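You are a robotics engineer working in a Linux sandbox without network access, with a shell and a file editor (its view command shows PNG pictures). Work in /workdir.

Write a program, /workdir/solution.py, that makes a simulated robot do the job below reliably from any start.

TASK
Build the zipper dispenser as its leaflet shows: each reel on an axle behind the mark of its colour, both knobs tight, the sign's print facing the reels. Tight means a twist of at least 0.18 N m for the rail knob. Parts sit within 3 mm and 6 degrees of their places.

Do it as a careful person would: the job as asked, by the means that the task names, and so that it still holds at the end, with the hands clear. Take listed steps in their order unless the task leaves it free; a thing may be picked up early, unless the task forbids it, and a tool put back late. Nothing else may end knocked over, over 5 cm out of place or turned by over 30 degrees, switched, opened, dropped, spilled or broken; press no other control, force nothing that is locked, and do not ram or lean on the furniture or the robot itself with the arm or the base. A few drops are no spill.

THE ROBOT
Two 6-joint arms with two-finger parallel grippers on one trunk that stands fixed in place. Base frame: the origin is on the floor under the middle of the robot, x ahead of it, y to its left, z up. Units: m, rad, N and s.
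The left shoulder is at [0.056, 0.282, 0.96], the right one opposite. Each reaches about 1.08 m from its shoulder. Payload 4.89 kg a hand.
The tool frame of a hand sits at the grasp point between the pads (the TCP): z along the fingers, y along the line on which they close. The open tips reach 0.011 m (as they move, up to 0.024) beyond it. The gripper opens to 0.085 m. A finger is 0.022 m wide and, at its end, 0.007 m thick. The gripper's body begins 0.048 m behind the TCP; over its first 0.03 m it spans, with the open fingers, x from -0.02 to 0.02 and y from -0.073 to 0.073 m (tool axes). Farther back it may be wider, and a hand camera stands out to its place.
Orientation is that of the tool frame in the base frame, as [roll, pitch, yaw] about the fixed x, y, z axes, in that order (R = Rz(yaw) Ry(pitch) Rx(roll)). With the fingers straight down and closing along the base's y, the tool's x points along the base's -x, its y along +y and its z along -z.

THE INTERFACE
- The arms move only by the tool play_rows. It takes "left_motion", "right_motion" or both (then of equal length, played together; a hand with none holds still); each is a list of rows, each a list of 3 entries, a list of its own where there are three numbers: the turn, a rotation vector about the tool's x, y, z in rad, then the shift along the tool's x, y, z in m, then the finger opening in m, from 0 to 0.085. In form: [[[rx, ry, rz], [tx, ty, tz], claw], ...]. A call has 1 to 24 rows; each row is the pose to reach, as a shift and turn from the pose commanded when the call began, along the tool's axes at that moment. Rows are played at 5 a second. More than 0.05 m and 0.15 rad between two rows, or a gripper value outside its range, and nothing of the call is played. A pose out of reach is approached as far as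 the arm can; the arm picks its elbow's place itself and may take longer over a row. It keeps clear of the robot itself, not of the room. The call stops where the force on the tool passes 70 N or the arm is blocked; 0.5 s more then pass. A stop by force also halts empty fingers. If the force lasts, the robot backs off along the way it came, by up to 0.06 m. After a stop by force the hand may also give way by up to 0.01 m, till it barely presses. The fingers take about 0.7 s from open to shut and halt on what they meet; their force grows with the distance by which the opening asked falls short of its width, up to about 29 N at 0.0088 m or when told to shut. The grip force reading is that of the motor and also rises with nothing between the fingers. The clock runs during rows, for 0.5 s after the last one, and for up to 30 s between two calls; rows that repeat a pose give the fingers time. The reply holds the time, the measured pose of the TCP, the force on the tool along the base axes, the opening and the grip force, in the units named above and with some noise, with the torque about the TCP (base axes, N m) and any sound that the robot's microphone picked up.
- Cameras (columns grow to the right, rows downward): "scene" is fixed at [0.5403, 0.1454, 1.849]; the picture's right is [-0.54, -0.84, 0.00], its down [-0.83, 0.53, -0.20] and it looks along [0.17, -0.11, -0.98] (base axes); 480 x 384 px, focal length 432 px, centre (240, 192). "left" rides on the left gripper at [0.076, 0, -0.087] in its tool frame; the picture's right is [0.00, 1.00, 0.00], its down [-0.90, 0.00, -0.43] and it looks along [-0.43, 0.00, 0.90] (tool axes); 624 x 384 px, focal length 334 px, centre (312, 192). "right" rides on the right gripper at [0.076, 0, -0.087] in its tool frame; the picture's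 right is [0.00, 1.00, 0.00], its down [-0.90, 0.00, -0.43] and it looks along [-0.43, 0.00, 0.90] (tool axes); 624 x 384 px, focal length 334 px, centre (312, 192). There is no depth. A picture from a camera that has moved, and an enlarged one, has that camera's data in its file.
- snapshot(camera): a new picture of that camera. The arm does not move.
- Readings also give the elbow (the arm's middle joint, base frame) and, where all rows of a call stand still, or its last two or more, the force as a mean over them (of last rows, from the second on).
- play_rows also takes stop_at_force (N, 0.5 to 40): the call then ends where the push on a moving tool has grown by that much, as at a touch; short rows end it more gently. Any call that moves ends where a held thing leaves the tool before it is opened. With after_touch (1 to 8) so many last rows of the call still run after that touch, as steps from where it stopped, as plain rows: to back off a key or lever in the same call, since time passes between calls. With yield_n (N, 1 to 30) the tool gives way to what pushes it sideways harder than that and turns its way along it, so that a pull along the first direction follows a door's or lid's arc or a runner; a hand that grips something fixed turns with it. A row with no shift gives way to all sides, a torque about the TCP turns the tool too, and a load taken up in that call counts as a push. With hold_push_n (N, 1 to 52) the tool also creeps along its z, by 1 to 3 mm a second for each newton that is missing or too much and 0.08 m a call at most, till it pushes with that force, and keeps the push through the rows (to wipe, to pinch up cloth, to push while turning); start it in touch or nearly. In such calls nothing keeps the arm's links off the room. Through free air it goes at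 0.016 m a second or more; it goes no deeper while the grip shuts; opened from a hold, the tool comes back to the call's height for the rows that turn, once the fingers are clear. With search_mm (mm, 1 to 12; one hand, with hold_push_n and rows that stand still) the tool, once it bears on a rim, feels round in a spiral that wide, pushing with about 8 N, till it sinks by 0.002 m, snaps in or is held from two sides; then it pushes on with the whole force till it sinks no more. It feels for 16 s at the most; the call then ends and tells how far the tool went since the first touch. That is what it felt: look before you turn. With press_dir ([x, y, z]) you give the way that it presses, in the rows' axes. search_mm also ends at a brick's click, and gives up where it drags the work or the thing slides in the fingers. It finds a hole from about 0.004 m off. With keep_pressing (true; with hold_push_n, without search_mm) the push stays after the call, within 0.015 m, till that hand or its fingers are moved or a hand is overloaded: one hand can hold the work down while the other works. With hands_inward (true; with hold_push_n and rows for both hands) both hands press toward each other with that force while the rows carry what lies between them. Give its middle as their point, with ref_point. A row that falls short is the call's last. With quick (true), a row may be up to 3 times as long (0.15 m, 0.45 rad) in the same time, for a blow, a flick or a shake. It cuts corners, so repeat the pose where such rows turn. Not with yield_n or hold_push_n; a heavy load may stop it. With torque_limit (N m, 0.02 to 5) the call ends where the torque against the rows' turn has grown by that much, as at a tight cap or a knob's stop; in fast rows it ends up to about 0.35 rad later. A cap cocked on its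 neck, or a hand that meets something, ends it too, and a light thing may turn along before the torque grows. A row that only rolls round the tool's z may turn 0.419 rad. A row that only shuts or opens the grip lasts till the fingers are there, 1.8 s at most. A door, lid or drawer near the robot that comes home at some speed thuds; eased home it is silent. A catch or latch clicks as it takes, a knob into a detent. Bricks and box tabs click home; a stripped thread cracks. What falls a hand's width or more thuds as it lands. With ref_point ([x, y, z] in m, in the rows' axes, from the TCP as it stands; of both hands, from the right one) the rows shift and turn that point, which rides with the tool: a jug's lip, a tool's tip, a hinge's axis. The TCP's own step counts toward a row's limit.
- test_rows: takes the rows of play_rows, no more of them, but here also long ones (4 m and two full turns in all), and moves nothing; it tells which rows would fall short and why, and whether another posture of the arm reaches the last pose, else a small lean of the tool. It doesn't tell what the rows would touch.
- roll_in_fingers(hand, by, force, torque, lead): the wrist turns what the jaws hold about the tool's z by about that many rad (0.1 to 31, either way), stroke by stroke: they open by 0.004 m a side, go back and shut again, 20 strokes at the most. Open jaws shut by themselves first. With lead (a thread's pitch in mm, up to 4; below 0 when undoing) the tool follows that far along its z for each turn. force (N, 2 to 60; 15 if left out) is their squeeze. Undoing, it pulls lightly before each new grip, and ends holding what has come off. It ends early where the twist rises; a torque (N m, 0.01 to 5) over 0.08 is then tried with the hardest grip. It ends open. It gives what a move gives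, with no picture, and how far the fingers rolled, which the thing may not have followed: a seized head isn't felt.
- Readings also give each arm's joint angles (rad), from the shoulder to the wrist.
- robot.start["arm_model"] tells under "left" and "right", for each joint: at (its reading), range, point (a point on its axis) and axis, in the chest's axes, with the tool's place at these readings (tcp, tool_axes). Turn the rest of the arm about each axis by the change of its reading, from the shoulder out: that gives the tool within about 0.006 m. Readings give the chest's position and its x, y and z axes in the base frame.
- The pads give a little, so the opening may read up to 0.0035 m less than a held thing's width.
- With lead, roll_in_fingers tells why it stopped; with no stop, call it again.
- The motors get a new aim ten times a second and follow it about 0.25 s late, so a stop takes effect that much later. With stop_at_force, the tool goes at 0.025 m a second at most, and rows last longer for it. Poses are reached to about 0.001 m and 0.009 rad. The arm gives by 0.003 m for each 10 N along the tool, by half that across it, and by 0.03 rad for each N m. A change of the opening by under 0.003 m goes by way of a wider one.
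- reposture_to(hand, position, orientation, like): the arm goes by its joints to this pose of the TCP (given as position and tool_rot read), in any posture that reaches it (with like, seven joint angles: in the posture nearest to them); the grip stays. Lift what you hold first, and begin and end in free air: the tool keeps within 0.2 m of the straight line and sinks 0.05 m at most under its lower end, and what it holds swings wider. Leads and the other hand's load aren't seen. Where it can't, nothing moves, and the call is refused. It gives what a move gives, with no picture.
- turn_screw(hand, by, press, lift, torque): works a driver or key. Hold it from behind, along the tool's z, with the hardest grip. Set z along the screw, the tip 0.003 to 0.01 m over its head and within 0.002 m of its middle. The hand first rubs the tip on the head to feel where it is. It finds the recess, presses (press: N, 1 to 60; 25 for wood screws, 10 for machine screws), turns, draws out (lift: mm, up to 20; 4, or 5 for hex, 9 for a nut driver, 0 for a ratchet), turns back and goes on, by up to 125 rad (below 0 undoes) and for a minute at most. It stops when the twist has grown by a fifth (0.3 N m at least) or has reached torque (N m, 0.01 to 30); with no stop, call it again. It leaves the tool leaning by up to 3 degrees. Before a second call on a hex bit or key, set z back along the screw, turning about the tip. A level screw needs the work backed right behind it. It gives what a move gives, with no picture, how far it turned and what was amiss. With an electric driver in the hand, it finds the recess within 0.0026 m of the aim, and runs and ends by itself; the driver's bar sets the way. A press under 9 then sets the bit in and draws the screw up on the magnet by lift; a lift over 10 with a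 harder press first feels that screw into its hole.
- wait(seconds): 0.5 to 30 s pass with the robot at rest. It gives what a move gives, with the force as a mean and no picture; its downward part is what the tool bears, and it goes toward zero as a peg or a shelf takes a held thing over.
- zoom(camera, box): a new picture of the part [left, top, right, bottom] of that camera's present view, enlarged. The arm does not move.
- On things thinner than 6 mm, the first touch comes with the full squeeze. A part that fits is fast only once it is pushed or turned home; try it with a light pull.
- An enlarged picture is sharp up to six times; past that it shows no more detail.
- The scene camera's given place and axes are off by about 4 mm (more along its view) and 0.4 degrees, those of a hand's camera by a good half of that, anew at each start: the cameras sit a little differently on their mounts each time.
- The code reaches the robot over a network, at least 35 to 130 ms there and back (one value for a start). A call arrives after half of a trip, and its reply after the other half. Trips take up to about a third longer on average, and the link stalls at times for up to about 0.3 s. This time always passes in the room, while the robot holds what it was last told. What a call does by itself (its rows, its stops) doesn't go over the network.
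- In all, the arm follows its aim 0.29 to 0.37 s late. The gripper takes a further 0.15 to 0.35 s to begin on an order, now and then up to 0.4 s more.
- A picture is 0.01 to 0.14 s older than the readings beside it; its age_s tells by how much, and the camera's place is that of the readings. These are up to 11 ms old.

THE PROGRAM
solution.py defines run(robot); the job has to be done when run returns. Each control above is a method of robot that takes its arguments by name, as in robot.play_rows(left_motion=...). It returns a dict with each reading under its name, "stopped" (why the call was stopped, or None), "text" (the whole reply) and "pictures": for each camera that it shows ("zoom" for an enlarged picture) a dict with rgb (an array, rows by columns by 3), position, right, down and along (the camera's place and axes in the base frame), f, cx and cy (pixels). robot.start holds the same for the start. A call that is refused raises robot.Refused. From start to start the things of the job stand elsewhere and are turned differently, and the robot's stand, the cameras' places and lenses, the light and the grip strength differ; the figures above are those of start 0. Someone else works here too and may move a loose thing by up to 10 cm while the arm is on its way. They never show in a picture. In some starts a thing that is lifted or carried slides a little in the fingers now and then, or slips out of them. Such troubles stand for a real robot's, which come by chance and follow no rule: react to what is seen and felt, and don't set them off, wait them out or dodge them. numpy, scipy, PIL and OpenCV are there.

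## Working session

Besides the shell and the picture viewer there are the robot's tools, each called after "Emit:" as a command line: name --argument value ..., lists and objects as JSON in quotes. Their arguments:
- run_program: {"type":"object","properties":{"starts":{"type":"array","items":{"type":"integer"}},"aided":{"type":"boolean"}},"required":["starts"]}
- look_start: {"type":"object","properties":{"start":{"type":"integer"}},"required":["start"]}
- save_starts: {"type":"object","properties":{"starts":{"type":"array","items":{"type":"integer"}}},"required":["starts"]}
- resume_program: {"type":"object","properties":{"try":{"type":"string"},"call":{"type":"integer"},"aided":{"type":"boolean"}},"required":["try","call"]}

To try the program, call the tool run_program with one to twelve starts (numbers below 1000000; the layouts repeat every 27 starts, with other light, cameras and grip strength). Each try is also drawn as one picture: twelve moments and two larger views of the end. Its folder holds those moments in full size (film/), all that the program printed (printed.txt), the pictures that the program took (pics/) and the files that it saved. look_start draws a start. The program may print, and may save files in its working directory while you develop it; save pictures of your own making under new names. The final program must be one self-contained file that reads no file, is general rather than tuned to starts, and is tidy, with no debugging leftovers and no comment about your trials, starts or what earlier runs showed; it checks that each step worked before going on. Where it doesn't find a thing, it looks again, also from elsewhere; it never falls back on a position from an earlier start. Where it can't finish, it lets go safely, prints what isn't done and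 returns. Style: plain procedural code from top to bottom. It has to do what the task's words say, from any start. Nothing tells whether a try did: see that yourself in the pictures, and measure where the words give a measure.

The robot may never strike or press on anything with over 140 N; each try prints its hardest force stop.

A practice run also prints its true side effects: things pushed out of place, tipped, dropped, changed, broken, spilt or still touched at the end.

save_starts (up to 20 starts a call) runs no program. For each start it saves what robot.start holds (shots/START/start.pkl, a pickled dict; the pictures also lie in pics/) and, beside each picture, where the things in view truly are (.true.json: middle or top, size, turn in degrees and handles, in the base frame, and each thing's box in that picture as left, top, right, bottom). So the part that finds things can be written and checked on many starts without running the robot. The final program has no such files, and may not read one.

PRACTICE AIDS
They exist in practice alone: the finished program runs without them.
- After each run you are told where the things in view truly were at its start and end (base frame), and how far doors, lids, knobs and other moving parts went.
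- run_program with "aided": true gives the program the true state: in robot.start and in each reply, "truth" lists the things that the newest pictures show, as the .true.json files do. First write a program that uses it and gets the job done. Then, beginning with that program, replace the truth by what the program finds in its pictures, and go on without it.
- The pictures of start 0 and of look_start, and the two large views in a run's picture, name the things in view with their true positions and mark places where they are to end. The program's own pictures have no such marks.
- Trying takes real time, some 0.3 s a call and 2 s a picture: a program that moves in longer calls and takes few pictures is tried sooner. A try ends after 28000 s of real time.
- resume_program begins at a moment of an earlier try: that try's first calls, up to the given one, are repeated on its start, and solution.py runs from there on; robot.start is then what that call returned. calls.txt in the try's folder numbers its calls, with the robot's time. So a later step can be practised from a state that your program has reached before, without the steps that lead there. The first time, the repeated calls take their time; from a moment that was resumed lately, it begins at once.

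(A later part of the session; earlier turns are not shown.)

View /tmp/a.png

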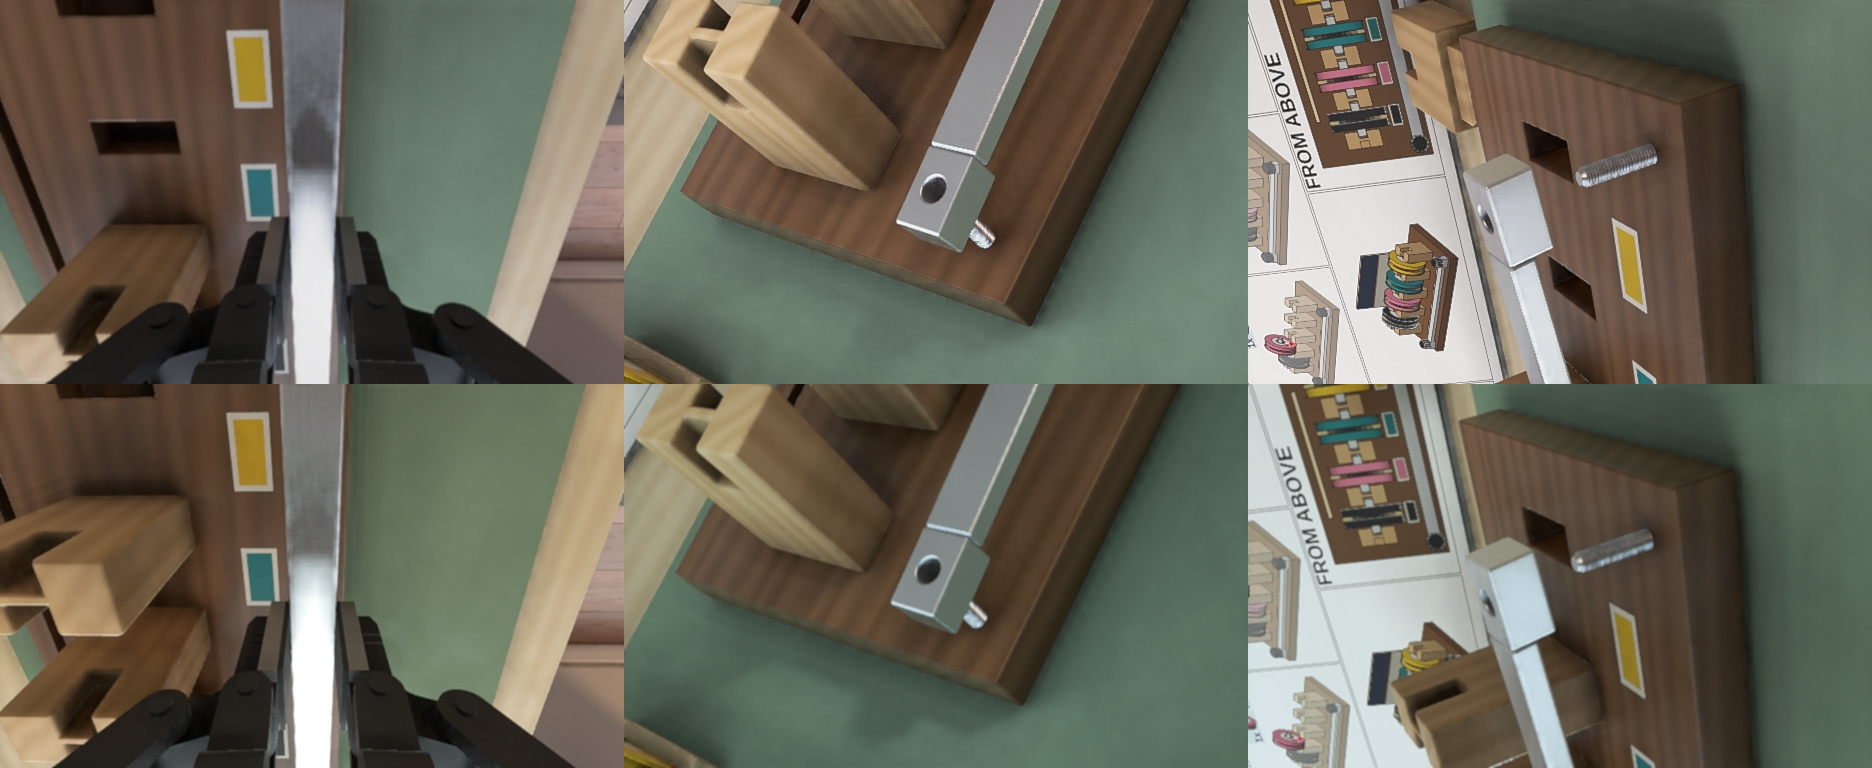

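```bash
cd /workdir && wc -l src/*.py dev/*.py && cat src/p1_shapes.py
```

```text
   360 src/p1_shapes.py
   502 src/p2_vision.py
   314 src/p3_motion.py
   105 src/p4_survey.py
   313 src/p5_grasp.py
   177 src/p6_task.py
    55 dev/cal0.py
    19 dev/cal1.py
    34 dev/cal2.py
    22 dev/e1.py
    18 dev/e2.py
    22 dev/e3.py
    10 dev/ed.py
    95 dev/lib0.py
   114 dev/lib1.py
    32 dev/off.py
    28 dev/prep.py
    40 dev/st1.py
     5 dev/t1.py
    22 dev/t2.py
     8 dev/t3.py
    22 dev/t4.py
    19 dev/t5.py
     6 dev/t6.py
    13 dev/tail_a.py
    49 dev/tail_common.py
    39 dev/tail_log.py
     6 dev/tail_probe.py
    10 dev/tail_r.py
    14 dev/tail_s.py
    26 dev/vt.py
  2499 total
"""Builds the zipper dispenser: uprights, rail, knobs, reels on axles, sign.

The hand cameras are calibrated on the dispenser's base and survey the bench
into a height map.  Parts are found in that map and located by fitting their
edges to close pictures.  Grasps and paths are planned against the map.
Poses are 4 x 4 matrices in the robot's base frame; units are m, rad and N.
"""
import functools
import itertools

import cv2
import numpy as np
from scipy import ndimage
from scipy.spatial.transform import Rotation

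MM = 0.001
HANDS = ("left", "right")
EX, EY, EZ = np.eye(3)
STATE = {}


# ---------------------------------------------------------------- geometry

def pose(rot=np.eye(3), at=(0, 0, 0)):
    out = np.eye(4)
    out[:3, :3], out[:3, 3] = rot, at
    return out


def shift(by):
    return pose(at=by)


def turn(vector):
    return pose(Rotation.from_rotvec(vector).as_matrix())


def turn_vector(T):
    return Rotation.from_matrix(T[..., :3, :3]).as_rotvec()


def inv(T):
    return np.linalg.inv(T)


def unit(v):
    v = np.asarray(v, float)
    return v / (np.linalg.norm(v, axis=-1, keepdims=True) + 1e-12)


def place(T, points):
    """Points (n x 3) as seen outside the frame or stack of frames T."""
    return np.asarray(points) @ np.swapaxes(T[..., :3, :3], -1, -2) + T[..., None, :3, 3]


def spot(T, point):
    return T[..., :3, :3] @ np.asarray(point, float) + T[..., :3, 3]


def frame(z, x, at=(0, 0, 0)):
    """The frame with this z axis whose x axis lies nearest to x."""
    z = unit(z)
    y = unit(np.cross(z, np.asarray(x, float) + [1e-6, 2e-6, 3e-6]))
    return pose(np.c_[np.cross(y, z), y, z], at)


def nudged(T, step, about):
    """T shifted by step[:3] and turned by step[3:] about a point."""
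    return shift(about + step[:3]) @ turn(step[3:]) @ shift(-about) @ T


def distance(A, B):
    return np.linalg.norm(A[..., :3, 3] - B[..., :3, 3], axis=-1)


def angle(A, B):
    trace = (A[..., :3, :3] * B[..., :3, :3]).sum((-1, -2))
    return np.arccos(np.clip((trace - 1) / 2, -1, 1))


# ------------------------------------------------------------------ solids
# A solid is (pose, half sizes, is it a cylinder round its z).

def box(x, y, z):
    """A box from three ranges in mm."""
    span = np.sort(np.array([x, y, z], float), axis=1) * MM
    return shift(span.mean(1)), (span[:, 1] - span[:, 0]) / 2, False


def cylinder(radius, z, x=0, y=0):
    middle = np.array([x, y, (z[0] + z[1]) / 2]) * MM
    return shift(middle), np.array([radius, radius, abs(z[1] - z[0]) / 2]) * MM, True


def link(a, b, half_width, radius):
    """A gripper link between two joints given as (y, z) in mm."""
    a, b = np.array([0, *a]) * MM, np.array([0, *b]) * MM
    half = [half_width * MM, radius * MM, np.linalg.norm(b - a) / 2 + 0.8 * radius * MM]
    return frame(b - a, EX, (a + b) / 2), np.array(half), False


def moved(T, solids):
    return [(T @ at, half, is_round) for at, half, is_round in solids]


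def first_hit(solids, starts, ends, grow=0.0):
    """How far along each line (0 to 1) it first meets a solid; inf if never."""
    if not len(solids) or not len(starts):
        return np.full(len(starts), np.inf)
    at, half, is_round = map(np.array, zip(*solids))
    ends = np.broadcast_to(ends, starts.shape)
    start, end = starts.mean(0), ends.mean(0)
    spread = np.sqrt(max(((starts - start) ** 2).sum(1).max(), ((ends - end) ** 2).sum(1).max()))
    aside = np.linalg.norm(np.cross(at[:, :3, 3] - start, unit(end - start)), axis=1)
    near = aside < np.linalg.norm(half + grow, axis=1) + spread
    axes, half = at[near, :3, :3].transpose(2, 0, 1), (half[near].T + grow)[..., None]
    p = axes @ starts.T - (axes * at[near, :3, 3]).sum(-1, keepdims=True)
    d = axes @ (ends - starts).T + 1e-12
    middle, span = -p / d, half / np.abs(d)
    a, b = d[0] ** 2 + d[1] ** 2, p[0] * d[0] + p[1] * d[1]
    root = b * b - a * (p[0] ** 2 + p[1] ** 2 - half[0] ** 2)
    wall = is_round[near]
    middle[:2, wall], span[:2, wall] = (-b / a)[wall], (np.sqrt(np.maximum(root, 0)) / a)[wall]
    enter, leave = np.maximum((middle - span).max(0), 0), np.minimum((middle + span).min(0), 1)
    return np.where(enter < leave, enter, np.inf).min(0, initial=np.inf)


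def gap_to(solids, points):
    """The distance of points from the nearest solid, below 0 inside."""
    gap = np.full(points.shape[:-1], np.inf)
    for at, half, is_round in solids:
        p = np.abs((points - at[:3, 3]) @ at[:3, :3])
        if is_round:
            p = np.stack([np.hypot(p[..., 0], p[..., 1]) - half[0], p[..., 2] - half[2]], -1)
        else:
            p = p - half
        gap = np.minimum(gap, np.linalg.norm(np.maximum(p, 0), axis=-1) + np.minimum(p.max(-1), 0))
    return gap


def skin(solids, spacing):
    """Points spread over the surfaces of solids."""
    found = []
    for at, half, is_round in solids:
        axes = [np.linspace(-1, 1, int(np.ceil(2 * h / spacing)) + 1) for h in half]
        p = np.stack(np.meshgrid(*axes), -1).reshape(-1, 3)
        p = p[np.abs(p).max(1) > 0.999]
        if is_round:
            p[:, :2] = unit(p[:, :2]) * np.abs(p[:, :2]).max(1, keepdims=True)
        found.append(place(at, p * half))
    return np.vstack(found)


# ------------------------------------------------------------------- parts
# An edge sample is a row: point, direction, the two face normals, rounding.

def edge(a, b, normal1, normal2, rounding=0.0, spacing=3.0):
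    """Samples along a straight edge (mm), mirrored in x and y."""
    a, b = np.array(a, float), np.array(b, float)
    count = max(1, round(np.linalg.norm(b - a) / spacing))
    rows = []
    for t in (np.arange(count) + 0.5) / count:
        point = a + t * (b - a) - rounding * (normal1 + normal2)
        for sx, sy in itertools.product((1, -1), repeat=2):
            flip = np.array([sx, sy, 1])
            rows.append(np.r_[point * flip * MM, unit(b - a) * flip,
                              normal1 * flip, normal2 * flip, rounding * MM])
    return np.array(rows)


def offset(edges, by):
    return edges + np.r_[np.array(by) * MM, np.zeros(10)]


def outline(half_x, half_y, spacing):
    """A rectangle drawn on a face that looks up."""
    return np.vstack([edge((half_x, 0, 0), (half_x, half_y - 1, 0), EZ, EZ, 0, spacing),
                      edge((0, half_y, 0), (half_x - 1, half_y, 0), EZ, EZ, 0, spacing)])


def circle(radius, z, facing, count, rounding=None):
    """A circle drawn on an end face or, with a rounding, that face's rim."""
    rows = []
    for a in np.arange(count) * 2 * np.pi / count:
        out, face = np.array([np.cos(a), np.sin(a), 0]), facing * EZ
        side, r = (face, 0) if rounding is None else (out, rounding)
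        point = radius * out + z * EZ - r * (side + face)
        rows.append(np.r_[point * MM, np.cross(EZ, out), side, face, r * MM])
    return np.array(rows)


def flanks(radius, z, count):
    """The two lines that bound a cylinder, wherever it is seen from."""
    return np.array([np.r_[0, 0, h * MM, side * EZ, np.zeros(6), radius * MM]
                     for h in np.linspace(*z, count) for side in (1, -1)])


def block(x, y, z, rounding, spacing):
    """The twelve edges of a box that is centred in x and y."""
    rows = [edge((x, y, z[0] + 1), (x, y, z[1] - 1), EX, EY, rounding, spacing)]
    for h, face in zip(z, (-EZ, EZ)):
        rows.append(edge((0, y, h), (x - 1, y, h), EY, face, rounding, spacing))
        rows.append(edge((x, 0, h), (x, y - 1, h), EX, face, rounding, spacing))
    return np.vstack(rows)


# Places on the base (mm): x toward the sign, y to the left, z = 0 on its top.
MORTISES = [(11, y, 0) for y in (112, 56, 0, -56, -112)]
MARKS = [(-42, y, 0) for y in (84, 28, -28, -84)]
STUDS = [(-67, 128, 0), (-67, -128, 0)]
SIGN_SLOT = (67, 0, 0)
BASE_HEIGHT, STUD_HEIGHT, RAIL_HEIGHT, AXLE_HEIGHT, SLOT_DEPTH = 22, 25, 14, 50, 14

HALF_TURNS = [np.eye(4), turn(np.pi * EZ)]
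END_FOR_END = [np.eye(4), turn(np.pi * EX)]
MODELS = {
    "base": {
        "solids": [box((-81, 81), (-145, 145), (-BASE_HEIGHT, 0))]
        + [cylinder(3, (0, STUD_HEIGHT), x, y) for x, y, _ in STUDS],
        "edges": np.vstack([outline(80.9, 144.9, 9), offset(outline(2.9, 80.5, 9), SIGN_SLOT)]
                           + [offset(outline(18.4, 7.4, 3.5), at) for at in MORTISES]
                           + [offset(outline(8.1, 15.1, 3.5), at) for at in MARKS]
                           + [offset(outline(5.65, 12.65, 5), at) for at in MARKS]),
        "same": [np.eye(4)], "round": False},
    "upright": {
        "solids": [box((-25, 25), (-12, 12), (0, 44)), box((-18, 18), (-7, 7), (-16, 2)),
                   box((6.5, 25), (-12, 12), (42, 66)), box((-25, -6.5), (-12, 12), (42, 66)),
                   box((-8, 8), (-1.5, 1.5), (42, 66))],
        "edges": np.vstack([edge(*line, 0.8) for line in (
            ((25, 12, 1), (25, 12, 65), EX, EY), ((7.5, 12, 66), (24, 12, 66), EY, EZ),
            ((25, 0, 66), (25, 11, 66), EX, EZ), ((0, 12, 0), (24, 12, 0), EY, -EZ),
            ((25, 0, 0), (25, 11, 0), EX, -EZ), ((6.5, 12, 45), (6.5, 12, 65), -EX, EY),
            ((0, 12, 44), (5.5, 12, 44), EY, EZ), ((6.5, 2.5, 66), (6.5, 11, 66), -EX, EZ),
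            ((0, 1.5, 66), (5.5, 1.5, 66), EY, EZ), ((18, 7, -15), (18, 7, -1), EX, EY),
            ((0, 7, -16), (17, 7, -16), EY, -EZ), ((18, 0, -16), (18, 6, -16), EX, -EZ))]),
        "same": HALF_TURNS, "round": False},
    "rail": {
        "solids": [box((-8, 8), (-118, 118), (6, 14)), box((-8, 8), (116, 140), (0, 14)),
                   box((-8, 8), (-140, -116), (0, 14))],
        "edges": np.vstack([edge((8, 0, 14), (8, 115, 14), EX, EZ, 0.5, 4),
                            edge((8, 0, 6), (8, 115, 6), EX, -EZ, 0.5, 6)]
                           + [offset(part, (0, y, 0)) for y in (128, -128) for part in (
                               block(8, 12, (0, 14), 0.5, 3.5),
                               circle(4, 14, 1, 16), circle(4, 0, -1, 16))]),
        "same": HALF_TURNS, "round": False},
    "knob": {
        "solids": [cylinder(12.2, (0, 20))],
        "edges": np.vstack([circle(12.7, 20, 1, 48, 3.5), circle(12.7, 0, -1, 48, 2.5),
                            flanks(12.7, (4, 16), 8)]),
        "same": [np.eye(4)], "round": True},
    "axle": {
        "solids": [cylinder(5.6, (-24, 24))],
        "edges": np.vstack([circle(6, 24.5, 1, 20, 2), circle(6, -24.5, -1, 20, 2),
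                            flanks(6, (-21, 21), 20)]),
        "same": END_FOR_END, "round": True},
    "reel": {
        "solids": [cylinder(42, (-13, 13))],
        "edges": np.vstack([ring for side in (1, -1) for ring in (
            circle(42, 13 * side, side, 72, 0.3), circle(24, 13 * side, side, 48),
            circle(12, 13 * side, side, 24))]),
        "same": END_FOR_END, "round": True},
    "sign": {
        "solids": [box((-2.5, 2.5), (-80, 80), (0, 150))],
        "edges": block(2.5, 80, (0, 150), 0.2, 5),
        "same": [np.eye(4)], "round": False},
}


def solids_of(part):
    return moved(part["pose"], MODELS[part["kind"]]["solids"])


def middle_of(part):
    return spot(part["pose"], MODELS[part["kind"]]["solids"][0][0][:3, 3])


def on_base(at, up=0):
    """The pose of a place on the base that is given in mm."""
    return STATE["base"]["pose"] @ shift((np.array(at) + up * EZ) * MM)


# ------------------------------------------------------------ hand and arm

CAMERA = pose(np.c_[EY, [-0.9033, 0, -0.4291], [-0.4291, 0, 0.9033]], (0.076, 0, -0.087))
UPPER_ARM, FOREARM, SIDE_STEP, WRIST, HAND = 0.425, 0.392, 0.134, 0.1, 0.242
SHOULDER = np.array([0.06, -0.42, 0.96])
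JOINT_RANGE = np.array([[-1.5, 1.5], [-1.5, 1.8], [0.3, 2.7],
                        [-1.0, 4.6], [0.35, 2.8], [-2.97, 2.97]])
MIRROR = {"right": np.eye(4), "left": np.diag([1.0, -1, 1, 1])}
WIDEST = 0.085


def tip_reach(opening):
    """How far the finger tips reach beyond the TCP."""
    return np.sqrt(0.0571 ** 2 - (0.0376 - (WIDEST - opening) / 2) ** 2) - 0.032


def finger_solids(opening):
    w, t = opening / 2 / MM, tip_reach(opening) / MM
    corner = [np.interp(w, (0, 13, 25, 43), v) for v in ((55, 59, 63, 63), (-62, -68, -74, -85))]
    solids = []
    for s in (1, -1):
        inner, outer = (s * (w + 7.5), t - 44), (s * (w + 26), t - 50)
        middle = (s * (0.6 * (w + 7.5) + 5.2), 0.6 * (t - 44) - 31)
        solids += [box((-11, 11), (s * w, s * (w + 7)), (t - 38, t)),
                   box((-8, 8), (s * (w + 6), s * (w + 13)), (t - 40, t - 6)),
                   link(inner, outer, 14, 6.5), link(outer, (s * corner[0], corner[1]), 14, 6.5),
                   link(inner, middle, 14, 6), link(middle, (s * 13, -77), 19.5, 6)]
    return solids


def hand_solids(opening):
    housing = (CAMERA @ shift((0, 0, -0.013)), np.full(3, 0.014), False)
    return finger_solids(opening) + [
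        box((-15, 15), (-26, 26), (-70, -47)), box((-15, 15), (-43, 43), (-102, -64)),
        cylinder(39, (-200, -99)), box((-56, -30), (-17, 17), (-120, -80)),
        box((36, 72), (-8, 8), (-126, -100)), housing]


def arm_joints(hand, T):
    """Joint angles (elbow up) for tool poses, and whether the arm has them."""
    T = MIRROR[hand] @ T @ MIRROR[hand]
    x, z = T[..., :3, 0], T[..., :3, 2]
    p = T[..., :3, 3] - HAND * z - SHOULDER
    swing = np.arctan2(p[..., 1], p[..., 0]) - np.arcsin(
        np.clip(SIDE_STEP / np.hypot(p[..., 0], p[..., 1]), -1, 1))
    out = np.stack([np.cos(swing), np.sin(swing), 0 * swing], -1)
    across = np.cross(EZ, out)
    axis = unit(np.cross(z, across))
    wrist = p - WRIST * axis
    r, h = (wrist * out).sum(-1), wrist[..., 2]
    elbow = np.arccos(np.clip(
        (r * r + h * h - UPPER_ARM ** 2 - FOREARM ** 2) / (2 * UPPER_ARM * FOREARM), -1, 1))
    lean = np.arctan2(r, h) - np.arctan2(FOREARM * np.sin(elbow), UPPER_ARM + FOREARM * np.cos(elbow))
    q = np.stack([swing, lean, elbow,
                  lean + elbow + np.arctan2(axis[..., 2], (axis * out).sum(-1)),
                  np.arccos(np.clip((z * across).sum(-1), -1, 1)),
                  np.arctan2((np.cross(x, axis) * z).sum(-1), -(axis * x).sum(-1))], -1)
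    return q, np.all((q > JOINT_RANGE[:, 0]) & (q < JOINT_RANGE[:, 1]), -1)


def arm_shape(hand, q):
    """Tool poses for joint angles, and points along the arm's middle line."""
    swing, lean, elbow, bend, tilt, roll = (q[..., i, None] for i in range(6))
    out = np.cos(swing) * EX + np.sin(swing) * EY
    across = np.cross(EZ, out)
    at_elbow = SHOULDER + UPPER_ARM * (np.sin(lean) * out + np.cos(lean) * EZ)
    at_wrist = at_elbow + FOREARM * (np.sin(lean + elbow) * out + np.cos(lean + elbow) * EZ)
    axis = np.cos(bend - lean - elbow) * out + np.sin(bend - lean - elbow) * EZ
    z = np.sin(tilt) * np.cross(across, axis) + np.cos(tilt) * across
    x = -np.cos(roll) * axis - np.sin(roll) * np.cross(z, axis)
    knee = at_wrist + SIDE_STEP * across
    root = knee + WRIST * axis
    T = np.zeros(q.shape[:-1] + (4, 4))
    T[..., :3, :], T[..., 3, 3] = np.stack([x, np.cross(z, x), z, root + HAND * z], -1), 1
    points = [at_elbow + t * (at_wrist - at_elbow) for t in (0, 0.25, 0.5, 0.75, 1)]
    points += [at_elbow + SIDE_STEP * across, (at_wrist + knee) / 2, knee - 0.02 * axis,
               (knee + root) / 2, root - 0.02 * z, root + 0.04 * z]
    return MIRROR[hand] @ T @ MIRROR[hand], np.stack(points, -2) @ MIRROR[hand][:3, :3]
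```

```bash
cd /workdir && cat src/p2_vision.py
```

```text
# ---------------------------------------------------------------- pictures

TONE_STEP = 1 / 104


def tones_of(rgb):
    """A smoothed picture on a logarithmic scale."""
    tones = cv2.GaussianBlur(np.log(rgb / np.float32(25) + 1), (0, 0), 0.7)
    return np.round(tones / TONE_STEP).astype(np.uint8)


def make_view(picture, camera, blockers=(), opening=None):
    """A picture with its camera's pose and the solids that block its sight."""
    axes = np.c_[picture["right"], picture["down"], picture["along"]]
    given = pose(Rotation.from_matrix(axes).as_matrix(), picture["position"])
    f, rgb = picture["f"], np.asarray(picture["rgb"])
    return {"camera": camera, "given": given, "pose": given @ STATE["mount"][camera], "rgb": rgb,
            "K": np.array([[f, 0, picture["cx"] - 0.5], [0, f, picture["cy"] - 0.5], [0, 0, 1]]),
            "tones": tones_of(rgb), "blockers": list(blockers), "opening": opening, "slack": 0.6 * MM}


def project(view, points):
    p = (points - view["pose"][:3, 3]) @ view["pose"][:3, :3] @ view["K"].T
    return p[..., :2] / np.maximum(p[..., 2:], 1e-3)


def in_picture(view, pixels, border=3):
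    size = np.array(view["rgb"].shape[1::-1])
    return np.all((pixels > border) & (pixels < size - 1 - border), -1)


def sample(image, pixels):
    flat = np.clip(pixels, -9, 9999).astype(np.float32).reshape(-1, pixels.shape[-2], 2)
    values = cv2.remap(image, flat, None, cv2.INTER_LINEAR, borderMode=cv2.BORDER_REPLICATE)
    return values.reshape(pixels.shape[:-1] + image.shape[2:])


def colour_at(views, points, others=()):
    """The median colour of points over the views that show them, white being 1."""
    found = [np.zeros((0, 3))]
    for view in views:
        pixels = project(view, points)
        free = np.isinf(first_hit(view["blockers"] + list(others), points, view["pose"][:3, 3]))
        colours = sample(view["rgb"], pixels) / STATE["white"][view["camera"]]
        found.append(colours[free & in_picture(view, pixels)])
    found = np.vstack(found)
    return np.median(found, 0) if len(found) else np.full(3, np.nan)


# ------------------------------------------------------------ edge fitting

def visible_edges(part, view, others):
    """The points and directions of a part's edges that a view should show."""
    T, edges, eye = part["pose"], MODELS[part["kind"]]["edges"], view["pose"][:3, 3]
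    points, rounding = place(T, edges[:, :3]), edges[:, 12:]
    along, normal1, normal2 = (edges[:, i:i + 3] @ T[:3, :3].T for i in (3, 6, 9))
    sight, outward = unit(eye - points), normal1 + normal2
    front1, front2 = (normal1 * sight).sum(1) > 0.05, (normal2 * sight).sum(1) > 0.05
    grazing = unit(np.cross(along, sight))
    grazing[(grazing * outward).sum(1) < 0] *= -1
    points = points + rounding * np.where((front1 & front2)[:, None], unit(outward), grazing)
    seen = (front1 | front2 | ~outward.any(1)) & (np.abs((along * sight).sum(1)) < 0.97)
    seen &= in_picture(view, project(view, points), 5) & ~(front1 & front2 & (rounding[:, 0] > 1.2 * MM))
    points, along = points[seen], along[seen]
    seen = np.isinf(first_hit(solids_of(part), points, eye, -0.45 * MM))
    seen &= np.isinf(first_hit(view["blockers"] + list(others), points, eye, 1.5 * MM))
    return points[seen], along[seen]


def match_edges(part, view, reach, others=()):
    """Looks across each edge for a step in tone, up to reach (m) from it.

    Gives the points, each one's miss (m), how the miss changes as the point
    moves, the size of a pixel there, and whether a step was found.
    """
    points, along = visible_edges(part, view, others)
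    if not len(points):
        return points, np.zeros(0), points, np.zeros(0), np.zeros(0, bool)
    pixels = project(view, points)
    tangent = unit(project(view, points + along * MM) - pixels)
    normal = tangent[:, ::-1] * (1, -1)
    pixel = (points - view["pose"][:3, 3]) @ view["pose"][:3, 2] / view["K"][0, 0]
    span = max(2.0, reach / np.median(pixel))
    steps = np.arange(-np.ceil(span) - 1.5, np.ceil(span) + 1.6, 0.5)
    line = pixels[:, None] + normal[:, None] * steps[:, None]
    strips = sample(view["tones"], line + np.arange(-2, 3)[:, None, None, None] * tangent[:, None])
    strips = strips * np.float32(TONE_STEP)
    profile = strips.mean(0)
    slope = np.linalg.norm(profile[:, 2:] - profile[:, :-2], axis=-1)
    sideways = np.linalg.norm(strips[4] - strips[0], axis=-1)[:, 2:-2] / 4
    before, here, after, steps = slope[:, :-2], slope[:, 1:-1], slope[:, 2:], steps[2:-2]
    peaks = (here >= before) & (here > after) & (here > 0.018) & (sideways < 0.6 * here)
    worth = peaks * np.sqrt(np.minimum(here, 0.3)) * np.exp(-(steps / span) ** 2)
    at = np.arange(len(points)), worth.argmax(1)
    bend = np.minimum(before[at] - 2 * here[at] + after[at], -1e-6)
    miss = (steps[at[1]] + np.clip(0.25 * (before[at] - after[at]) / bend, -0.5, 0.5)) * pixel
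    rate = np.stack([((project(view, points + 1e-5 * e) - pixels) * normal).sum(1)
                     for e in np.eye(3)], 1) / 1e-5 * pixel[:, None]
    return points, miss, rate, pixel, worth[at] > 0


def edge_equations(part, view, reach, others, about):
    """Weighted rows that tie a small motion of the part to its edges' misses."""
    points, miss, rate, pixel, found = match_edges(part, view, reach, others)
    rows = np.c_[rate, np.cross(points - about, rate)]
    noise = np.hypot(0.5 * pixel, 0.2 * MM)
    return rows[found], miss[found], noise[found], np.maximum(reach / 2.5, noise[found] * 0.7)


def solve_edges(rows, miss, noise, tolerance, stiffness, pull):
    """The robust least-squares step, with a spring toward the first guess."""
    step = np.zeros(rows.shape[1])
    for _ in range(4):
        weight = 0.3 / noise ** 2 / (1 + ((miss - rows @ step) / tolerance) ** 2) ** 2
        weighted = rows.T * weight
        step = np.linalg.solve(weighted @ rows + stiffness, weighted @ miss + stiffness @ pull)
    return step


def fit(part, views, reach=3 * MM, others=(), slack=(0.01,) * 3 + (0.2,) * 3, axes=np.eye(4)):
    """The part moved so that its edges lie on those in the views.

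    slack tells how far it may shift along and turn about the given axes.
    Each view's camera may shift too, by a slack of its own.
    """
    first, part, slid = part, dict(part), np.zeros((len(views), 3))
    spin = np.kron(np.eye(2), axes[:3, :3])
    stiffness = np.diag(np.repeat([1, 1] + [view["slack"] for view in views], 3) ** -2.0)
    stiffness[:6, :6] = spin @ np.diag(1 / np.square(slack)) @ spin.T
    shifted = views
    for r in np.maximum(reach * np.array([1, 1, 0.7, 0.5, 0.35, 0.25, 0.1]), 0.6 * MM):
        about, equations = middle_of(part), []
        for own, view in zip(np.eye(len(views)), shifted):
            rows, *rest = edge_equations(part, view, r, others, about)
            equations.append([np.c_[rows, np.kron(-own, rows[:, :3])]] + rest)
        pull = np.r_[middle_of(first) - about, turn_vector(first["pose"] @ inv(part["pose"])), -slid.ravel()]
        step = solve_edges(*map(np.concatenate, zip(*equations)), stiffness, pull)
        part["pose"], slid = nudged(part["pose"], step[:6], about), slid + step[6:].reshape(-1, 3)
        shifted = [dict(view, pose=shift(by) @ view["pose"]) for view, by in zip(views, slid)]
    part["support"] = support(part, shifted, others) - 0.02 * np.mean(
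        [(by @ by) / view["slack"] ** 2 for view, by in zip(views, slid)])
    return part


def support(part, views, others=()):
    """The share of a part's visible edges that the views bear out."""
    good = total = 0
    for view in views:
        _, miss, _, pixel, found = match_edges(part, view, 1.2 * MM, others)
        good += (found & (np.abs(miss) < np.hypot(0.7 * pixel, 0.35 * MM))).sum()
        total += len(found)
    return good / (total + 10)


def calibrate(views, reaches):
    """Fits the base's pose and both hand cameras' mounts to views of the base."""
    base = STATE["base"]
    stiffness = np.diag(1 / np.square([0.05] * 3 + [0.002, 0.002, 0.2] + ([0.002] * 3 + [0.003] * 3) * 2))
    for reach in reaches:
        about, equations = base["pose"][:3, 3], []
        for view in views:
            rows, *rest = edge_equations(base, view, reach, (), about)
            wide, R = np.c_[rows, np.zeros((len(rows), 12))], view["pose"][:3, :3]
            moment = rows[:, 3:] + np.cross(about - view["pose"][:3, 3], rows[:, :3])
            column = 6 + 6 * HANDS.index(view["camera"])
            wide[:, column:column + 6] = -np.c_[rows[:, :3] @ R, moment @ R]
            equations.append([wide] + rest)
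        pull = np.r_[np.zeros(3), np.cross(base["pose"][:3, 2], EZ), np.concatenate(
            [-np.r_[STATE["mount"][h][:3, 3], turn_vector(STATE["mount"][h])] for h in HANDS])]
        rows, miss, noise, tolerance = map(np.concatenate, zip(*equations))
        step = solve_edges(rows, miss, 6 * noise, 1.5 * tolerance, stiffness, pull)
        base["pose"] = nudged(base["pose"], step[:6], about)
        for hand, own in zip(HANDS, step[6:].reshape(2, 6)):
            STATE["mount"][hand] = STATE["mount"][hand] @ shift(own[:3]) @ turn(own[3:])
        for view in views:
            view["pose"] = view["given"] @ STATE["mount"][view["camera"]]
    border = np.array([np.add(m, (sx * 7, y, 0)) for m in MARKS for sx in (1, -1) for y in (-8, 0, 8)])
    for hand in HANDS:
        own = [view for view in views if view["camera"] == hand and view["K"][0, 0] > 400]
        STATE["white"][hand] = STATE["white"][hand] * colour_at(own, place(base["pose"], border * MM))
    return support(base, views)


def search_base(views):
    """A rough pose of the base: where the views look most like a drawing of it."""
    cell, size, origin = 0.004, 85, np.array([0.3, -0.8])
    x, y = (np.indices((size * 4, size * 4)) - size * 2 + 0.5) * cell / 4 / MM
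    drawing = np.where((np.abs(x) < 81) & (np.abs(y) < 145), 0.3, 0.4)
    for places, half_x, half_y, tone in ((MORTISES, 18, 7, 0.0), ([SIGN_SLOT], 3, 80, 0.0),
                                         (MARKS, 8, 15, 0.9), (MARKS, 5.5, 12.5, 0.5)):
        for px, py, _ in places:
            drawing[(np.abs(x - px) < half_x) & (np.abs(y - py) < half_y)] = tone
    drawing = cv2.resize(drawing.astype(np.float32), (size, size), interpolation=cv2.INTER_AREA)
    drawing -= cv2.GaussianBlur(drawing, (0, 0), 4)
    grid = np.moveaxis(np.indices((250, 400)), 0, -1) * cell + origin
    best = (-1, None)
    for z in np.arange(0.70, 0.86, 0.01):
        points = np.dstack([grid, np.full(grid.shape[:2], z)])
        total, count = 0, 0
        for view in views:
            pixels = project(view, points)
            tones = sample(cv2.GaussianBlur(view["tones"].mean(2) * TONE_STEP, (0, 0), 0.8), pixels)
            shown = in_picture(view, pixels) & (sample(clear_mask(view), pixels) > 0)
            total, count = total + shown * (tones - cv2.GaussianBlur(tones, (0, 0), 4)), count + shown
        plan = (total / np.maximum(count, 1)).astype(np.float32)
        plan += np.float32(0.02) * np.sign(np.sin(grid[..., 0] * 700) * np.sin(grid[..., 1] * 700))
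        for yaw in np.arange(-45, 46, 3):
            turned = ndimage.rotate(drawing, yaw, reshape=False, order=1)
            _, score, _, at = cv2.minMaxLoc(cv2.matchTemplate(plan, turned, cv2.TM_CCOEFF_NORMED))
            if score > best[0]:
                middle = origin + (np.array(at[::-1]) + (size - 1) / 2) * cell
                best = score, shift([*middle, z]) @ turn(np.radians(yaw) * EZ)
    return best


# -------------------------------------------------------------- height map

CELL = 0.002
MAP_CORNER = np.array([-0.34, -0.72, -0.06])
MAP_CELLS = (350, 720, 130)


def clear_mask(view):
    """The pixels that the camera's own fingers leave free."""
    mask = np.ones(view["rgb"].shape[:2], np.uint8)
    if view["opening"] is not None:
        tool = view["pose"] @ inv(CAMERA)
        for solid in moved(tool, finger_solids(view["opening"])):
            corners = project(view, skin([solid], 1.0)).astype(np.int32)
            cv2.fillConvexPoly(mask, cv2.convexHull(corners), 0)
    return cv2.erode(mask, np.ones((21, 21), np.uint8))


def stereo_depths(a, b):
    """A view straight down from a with the depths that it shares with b (0: none)."""
    eye, f, size = a["pose"][:3, 3], 334.0, (960, 700)
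    baseline = distance(a["pose"], b["pose"])
    x = (b["pose"][:3, 3] - eye) / baseline
    y = unit(np.cross(-EZ, x))
    down = {"pose": pose(np.c_[x, y, np.cross(x, y)], eye),
            "K": np.array([[f, 0, size[0] / 2 + 70], [0, f, size[1] / 2], [0, 0, 1]])}
    least = f * baseline / (eye[2] + 0.1)
    images, masks = [], []
    for view, slide in ((a, 0), (b, least)):
        K = down["K"] + slide * np.outer(EX, EZ)
        warp = K @ down["pose"][:3, :3].T @ view["pose"][:3, :3] @ inv(view["K"])
        images.append(cv2.warpPerspective(view["rgb"], warp, size, flags=cv2.INTER_CUBIC,
                                          borderMode=cv2.BORDER_REPLICATE))
        masks.append(cv2.warpPerspective(clear_mask(view), warp, size, flags=cv2.INTER_NEAREST))
    matcher = cv2.StereoSGBM_create(0, 176, 5, P1=300, P2=2000, disp12MaxDiff=1, preFilterCap=15,
                                    uniquenessRatio=10, speckleWindowSize=60, speckleRange=1,
                                    mode=cv2.STEREO_SGBM_MODE_SGBM_3WAY)
    disparity = matcher.compute(*images) / np.float32(16)
    row, column = np.indices(disparity.shape)
    shared = masks[0] & masks[1][row, np.clip(column - disparity, 0, size[0] - 1).astype(int)]
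    depths = f * baseline / (disparity + least)
    valid = (disparity > 0) & (shared > 0)
    left, top, width, height = cv2.boundingRect(valid.astype(np.uint8))
    depths = np.where(valid, depths, 0)[top:top + height, left:left + width]
    down["depths"] = np.pad(depths, 1).astype(np.float16)
    down["K"][:2, 2] -= left - 1, top - 1
    return down


def cell_points(heights):
    """The middles of the map's cells, at these heights."""
    xy = (np.moveaxis(np.indices(heights.shape), 0, -1) + 0.5) * CELL + STATE["corner"][:2]
    return np.dstack([xy, heights])


def cells_of(points):
    index = np.floor((points[..., :2] - STATE["corner"][:2]) / CELL).astype(int)
    return np.clip(index[..., 0], 0, MAP_CELLS[0] - 1), np.clip(index[..., 1], 0, MAP_CELLS[1] - 1)


def surface_points(pairs):
    """The places where the pairs' depths gather."""
    votes = np.zeros(MAP_CELLS, np.uint8)
    for pair in pairs:
        row, column = np.nonzero(pair["depths"])
        rays = np.c_[column, row, np.ones(len(row))] @ inv(pair["K"]).T
        points = place(pair["pose"], rays * pair["depths"][row, column, None])
        index = np.floor((points - STATE["corner"]) / CELL).astype(int)
        votes[tuple(index[np.all((index >= 0) & (index < MAP_CELLS), 1)].T)] += 1
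    found = []
    for i in range(1, MAP_CELLS[0] - 1):
        sheet = ndimage.correlate(votes[i - 1:i + 2].sum(0, np.float32), [[1, 2, 1]] * 3)
        j, k = np.nonzero(((sheet >= 10) & (sheet >= ndimage.maximum_filter1d(sheet, 5, 1)))[:, 1:-1])
        below, at, above = (sheet[j, k + n] for n in range(3))
        level = k + 1 + 0.5 * (below - above) / np.minimum(below - 2 * at + above, -1)
        found.append(np.c_[np.full(len(j), i), j, level])
    return STATE["corner"] + (np.vstack(found) + 0.5) * CELL


def stereo_heights(views):
    """The height of the top surface in each cell; NaN where none was seen."""
    pairs = [stereo_depths(a, b) for a, b in itertools.combinations(views, 2)
             if a["camera"] == b["camera"] and 0.06 < distance(a["pose"], b["pose"]) < 0.13]
    points = surface_points(pairs)
    # A surface counts where more pairs see it than see through it.
    seen, through = np.zeros((2, len(points)))
    for pair in pairs:
        last = np.array(pair["depths"].shape[::-1]) - 1
        column, row = np.clip(project(pair, points) + 0.5, 0, last).astype(int).T
        beyond = pair["depths"][row, column] - (points - pair["pose"][:3, 3]) @ pair["pose"][:3, 2]
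        seen += np.abs(beyond) < 4 * MM
        through += beyond > 8 * MM
    points = points[(seen >= 2) & (seen > 0.7 * through)]
    heights = np.zeros(MAP_CELLS[:2], np.float32)
    np.maximum.at(heights, cells_of(points), points[:, 2])
    return np.where(ndimage.binary_opening(heights > 0, np.ones((2, 2))), heights, np.nan)


def map_colours(views, heights):
    """The colour of each cell, from the three views that stand most nearly over it."""
    points = cell_points(heights)
    away, colours = np.full((3,) + heights.shape, 9.0), np.zeros((3,) + points.shape, np.float32)
    for view in views:
        pixels = project(view, points)
        aside = np.linalg.norm(points[..., :2] - view["pose"][:2, 3], axis=-1)
        better = in_picture(view, pixels) & (sample(clear_mask(view), pixels) > 0) & (aside < away.max(0))
        slot = (away[:, better].argmax(0), *np.nonzero(better))
        away[slot] = aside[better]
        colours[slot] = sample(view["rgb"], pixels)[better] / STATE["white"][view["camera"]]
    return np.median(colours, 0)


def disc(radius):
    cells = int(round(radius / CELL))
    return cv2.getStructuringElement(cv2.MORPH_ELLIPSE, (2 * cells + 1, 2 * cells + 1))


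def filled(heights):
    """Heights with each gap taken from the nearest seen cell, and how far that is."""
    away, nearest = ndimage.distance_transform_edt(np.isnan(heights), return_indices=True)
    return heights[tuple(nearest)], away * CELL


def is_green(colours):
    r, g, b = np.moveaxis(colours, -1, 0)
    return (g > 1.1 * r) & (g > 1.08 * b) & (g > 0.18)


def hull_of(mask):
    hull = np.zeros(mask.shape, np.uint8)
    cv2.fillConvexPoly(hull, cv2.convexHull(cv2.findNonZero(mask.astype(np.uint8))), 1)
    return hull > 0


def make_map(views):
    """Heights and colours of the bench, with the tray and bench made flat."""
    seen = stereo_heights(views)
    base = STATE["base"]["pose"][:3, 3]
    tray = base[2] - BASE_HEIGHT * MM
    bench = np.median(seen[seen < tray - 3 * MM])
    heights, away = filled(seen)
    heights = cv2.medianBlur(heights, 3)
    x, y, _ = np.moveaxis(cell_points(heights), -1, 0)
    top = ndimage.binary_opening(np.abs(seen - bench) < 4 * MM, disc(0.012))
    behind = x > base[0] + 0.1
    past_edge = ~hull_of(top) & ~behind & (away > 0)
    felt = is_green(map_colours(views, np.full_like(heights, tray)))
    heights = np.where(felt & (heights < tray + 0.03), np.minimum(heights, tray), heights)
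    heights = np.where(past_edge, bench, np.maximum(heights, bench)).astype(np.float32)
    # What stands unseen at the back may be tall, and a wall may rise where the bench ends.
    unseen = np.where(behind, np.minimum(2.2 * np.maximum(away - 5 * MM, 0), bench + 0.3 - heights), 0)
    unseen[y > y[top].max() - 8 * MM] = 2.0
    return {"heights": heights, "unseen": unseen.astype(np.float32), "known": away < 3 * MM,
            "clutter": np.where((away == 0) | past_edge, heights, np.nan), "fringe": np.zeros_like(felt),
            "colours": map_colours(views, heights), "bench": bench, "tray": tray, "views": views}


# ----------------------------------------------------------- finding parts

def top_of(solids, xy):
    """The height of solids over points of the plane; -inf beside them."""
    high = np.c_[xy, np.full(len(xy), 2.0)]
    return 2.0 - 4.0 * first_hit(solids, high, high - 4.0 * EZ)


def resting_turns(kind):
    """The ways a part may lie or lean, before it is turned about the vertical."""
    about_x, about_y = {
        "upright": (range(0, 181, 12), range(12, 180, 12)),
        "reel": ((0, 15, 30, 60, 75, 90), ()), "axle": ((90,), ()), "knob": ((0, 90), ()),
        "rail": ((0,), (90, 180)), "sign": ((0,), (-8, -4, 4, 8, 90))}[kind]
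    return [turn(np.radians(a) * EX) for a in about_x] + [turn(np.radians(a) * EY) for a in about_y]


def could_be(kind, colours):
    """The cells whose colour suits this kind of part."""
    r, g, b = np.moveaxis(colours, -1, 0)
    most, least = colours.max(-1), colours.min(-1)
    if kind == "upright":
        return (r > 1.04 * g) & (r > 1.25 * b)
    if kind == "knob":
        return (most < 0.42) & (most - least < 0.07)
    if kind in ("axle", "rail"):
        return (most > 0.38) & (most - least < 0.2 * most) & ~is_green(colours)
    return ~is_green(colours) | (kind == "sign")


def stencil(kind, T):
    """Cell offsets under a turned part with its heights there, and the same round it."""
    solids = moved(T, MODELS[kind]["solids"])
    corners = skin(solids, 1.0)
    size = (np.abs(corners[:, :2]).max(0) / CELL).astype(int) + 7
    offsets = np.moveaxis(np.indices(2 * size + 1), 0, -1) - size
    top = top_of(solids, offsets.reshape(-1, 2) * CELL).reshape(offsets.shape[:2])
    away, nearest = ndimage.distance_transform_edt(np.isinf(top), return_indices=True)
    top = top[tuple(nearest)]
    under = (away == 0) & (top > cv2.dilate(top, np.ones((3, 3))) - 6 * MM)
    picks = []
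    for mask, heights in ((under, top), ((away > 2.4) & (away < 3.6), top)):
        keep = np.random.default_rng(0).permutation(mask.sum())[:90]
        picks += [offsets[mask][keep], heights[mask][keep]]
    return picks + [corners[:, 2].min()]


def stencil_scores(kind, T, seeds, suits):
    """How well the turned part explains the map at each seed cell, and its height there."""
    heights, known = STATE["map"]["heights"], STATE["map"]["known"]
    under, top, around, rim, lowest = stencil(kind, T)
    row = (MAP_CELLS[1], 1)
    under, around = (((seeds @ row)[:, None] + cells @ row) % heights.size for cells in (under, around))
    heights, known, suits = heights.ravel(), known.ravel(), suits.ravel()
    rest = heights[under] - top.astype(np.float32)
    z = np.sort(rest, 1)[:, len(top) // 2]
    tolerance = 4 * MM if kind == "upright" else 6 * MM
    fits = np.where(known[under], np.exp(-((rest - z[:, None]) / tolerance) ** 2), 0.5) * suits[under]
    apart = (heights[around] < z[:, None] + rim - 7 * MM) | ~suits[around]
    return fits.mean(1) * apart.mean(1) * (z + lowest > STATE["map"]["bench"] - 7 * MM), z


def nearest_views(views, point, count):
    views = sorted(views, key=lambda view: np.linalg.norm(view["pose"][:2, 3] - point[:2]))[:3 * count]
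    return [view for view in views if in_picture(view, project(view, point), 25)
            and np.isinf(first_hit(view["blockers"], point[None], view["pose"][:3, 3], 3 * MM)[0])][:count]


def guesses_for(kind, count, taken):
    """The poses of a part that best explain the map, several for each likely place."""
    heights, suits = STATE["map"]["heights"], could_be(kind, STATE["map"]["colours"])
    points = cell_points(heights)
    suits &= gap_to(taken, points) > 3 * MM
    least = {"reel": 0.018, "sign": 0.06}.get(kind, 0.007)
    raised = suits & (heights > STATE["map"]["bench"] + least) & STATE["map"]["known"]
    raised = ndimage.binary_opening(raised, np.ones((2, 2)))
    raised &= np.indices(raised.shape).sum(0) % 2 == 0
    seeds = np.argwhere(raised)
    seeds = seeds[seeds[:, 0] % 2 == 0] if kind in ("upright", "reel") else seeds
    centre = shift(-MODELS[kind]["solids"][0][0][:3, 3])
    step = {"rail": 2, "sign": 3}.get(kind, 10)
    best = []
    for rest in resting_turns(kind):
        symmetric = MODELS[kind]["round"] and abs(rest[2, 2]) > 0.99
        for yaw in np.radians(np.arange(0, 1 if symmetric else 360 if kind == "upright" else 180, step)):
            T = turn(yaw * EZ) @ rest @ centre
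            score, z = stencil_scores(kind, T, seeds, suits)
            for n in np.argsort(-score)[:40]:
                if score[n] > 0.25:
                    best.append((score[n], shift([*points[tuple(seeds[n])][:2], z[n]]) @ T))
    guesses, middles = [], np.zeros((0, 3))
    for score, T in sorted(best, key=lambda found: -found[0]):
        part = {"kind": kind, "pose": T, "likeness": score}
        near = [guesses[n] for n in np.nonzero(np.linalg.norm(middles - middle_of(part), axis=1) < 0.03)[0]]
        if len(near) < 8 and (not near or score > 0.6 * near[0]["likeness"]) and not any(
                np.all(np.less(offness(part, g["pose"]), (6 * MM, 0.3))) for g in near):
            guesses.append(part)
            middles = np.vstack([middles, middle_of(part)])
        if len(guesses) >= 12 * count:
            break
    return guesses


def offness(part, target):
    """By how far and by what angle a part is off a pose, its symmetry aside."""
    model = MODELS[part["kind"]]
    same = target @ np.array(model["same"])
    if model["round"]:
        angles = np.arccos(np.clip(same[:, :3, 2] @ part["pose"][:3, 2], -1, 1))
    else:
        angles = angle(same, part["pose"])
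    return distance(target, part["pose"]), angles.min()


def search_parts(kind, count, others):
    """Up to count parts of a kind in the map, apart from the known others."""
    taken = [solid for other in others for solid in solids_of(other)]
    fitted = []
    for guess in guesses_for(kind, count, taken):
        views = nearest_views(STATE["map"]["views"], middle_of(guess), 8)
        if views:
            fitted.append(fit(guess, views, 4 * MM, taken, (0.004,) * 3 + (0.1,) * 3))
    found = []
    for part in sorted(fitted, key=lambda p: -p["support"] - 0.3 * p["likeness"]):
        inside = place(part["pose"], 0.8 * skin(MODELS[kind]["solids"], 0.01))
        if all((gap_to(solids_of(other), inside) < 0).mean() < 0.05 for other in found + list(others)):
            found.append(part)
    return found[:count]
```

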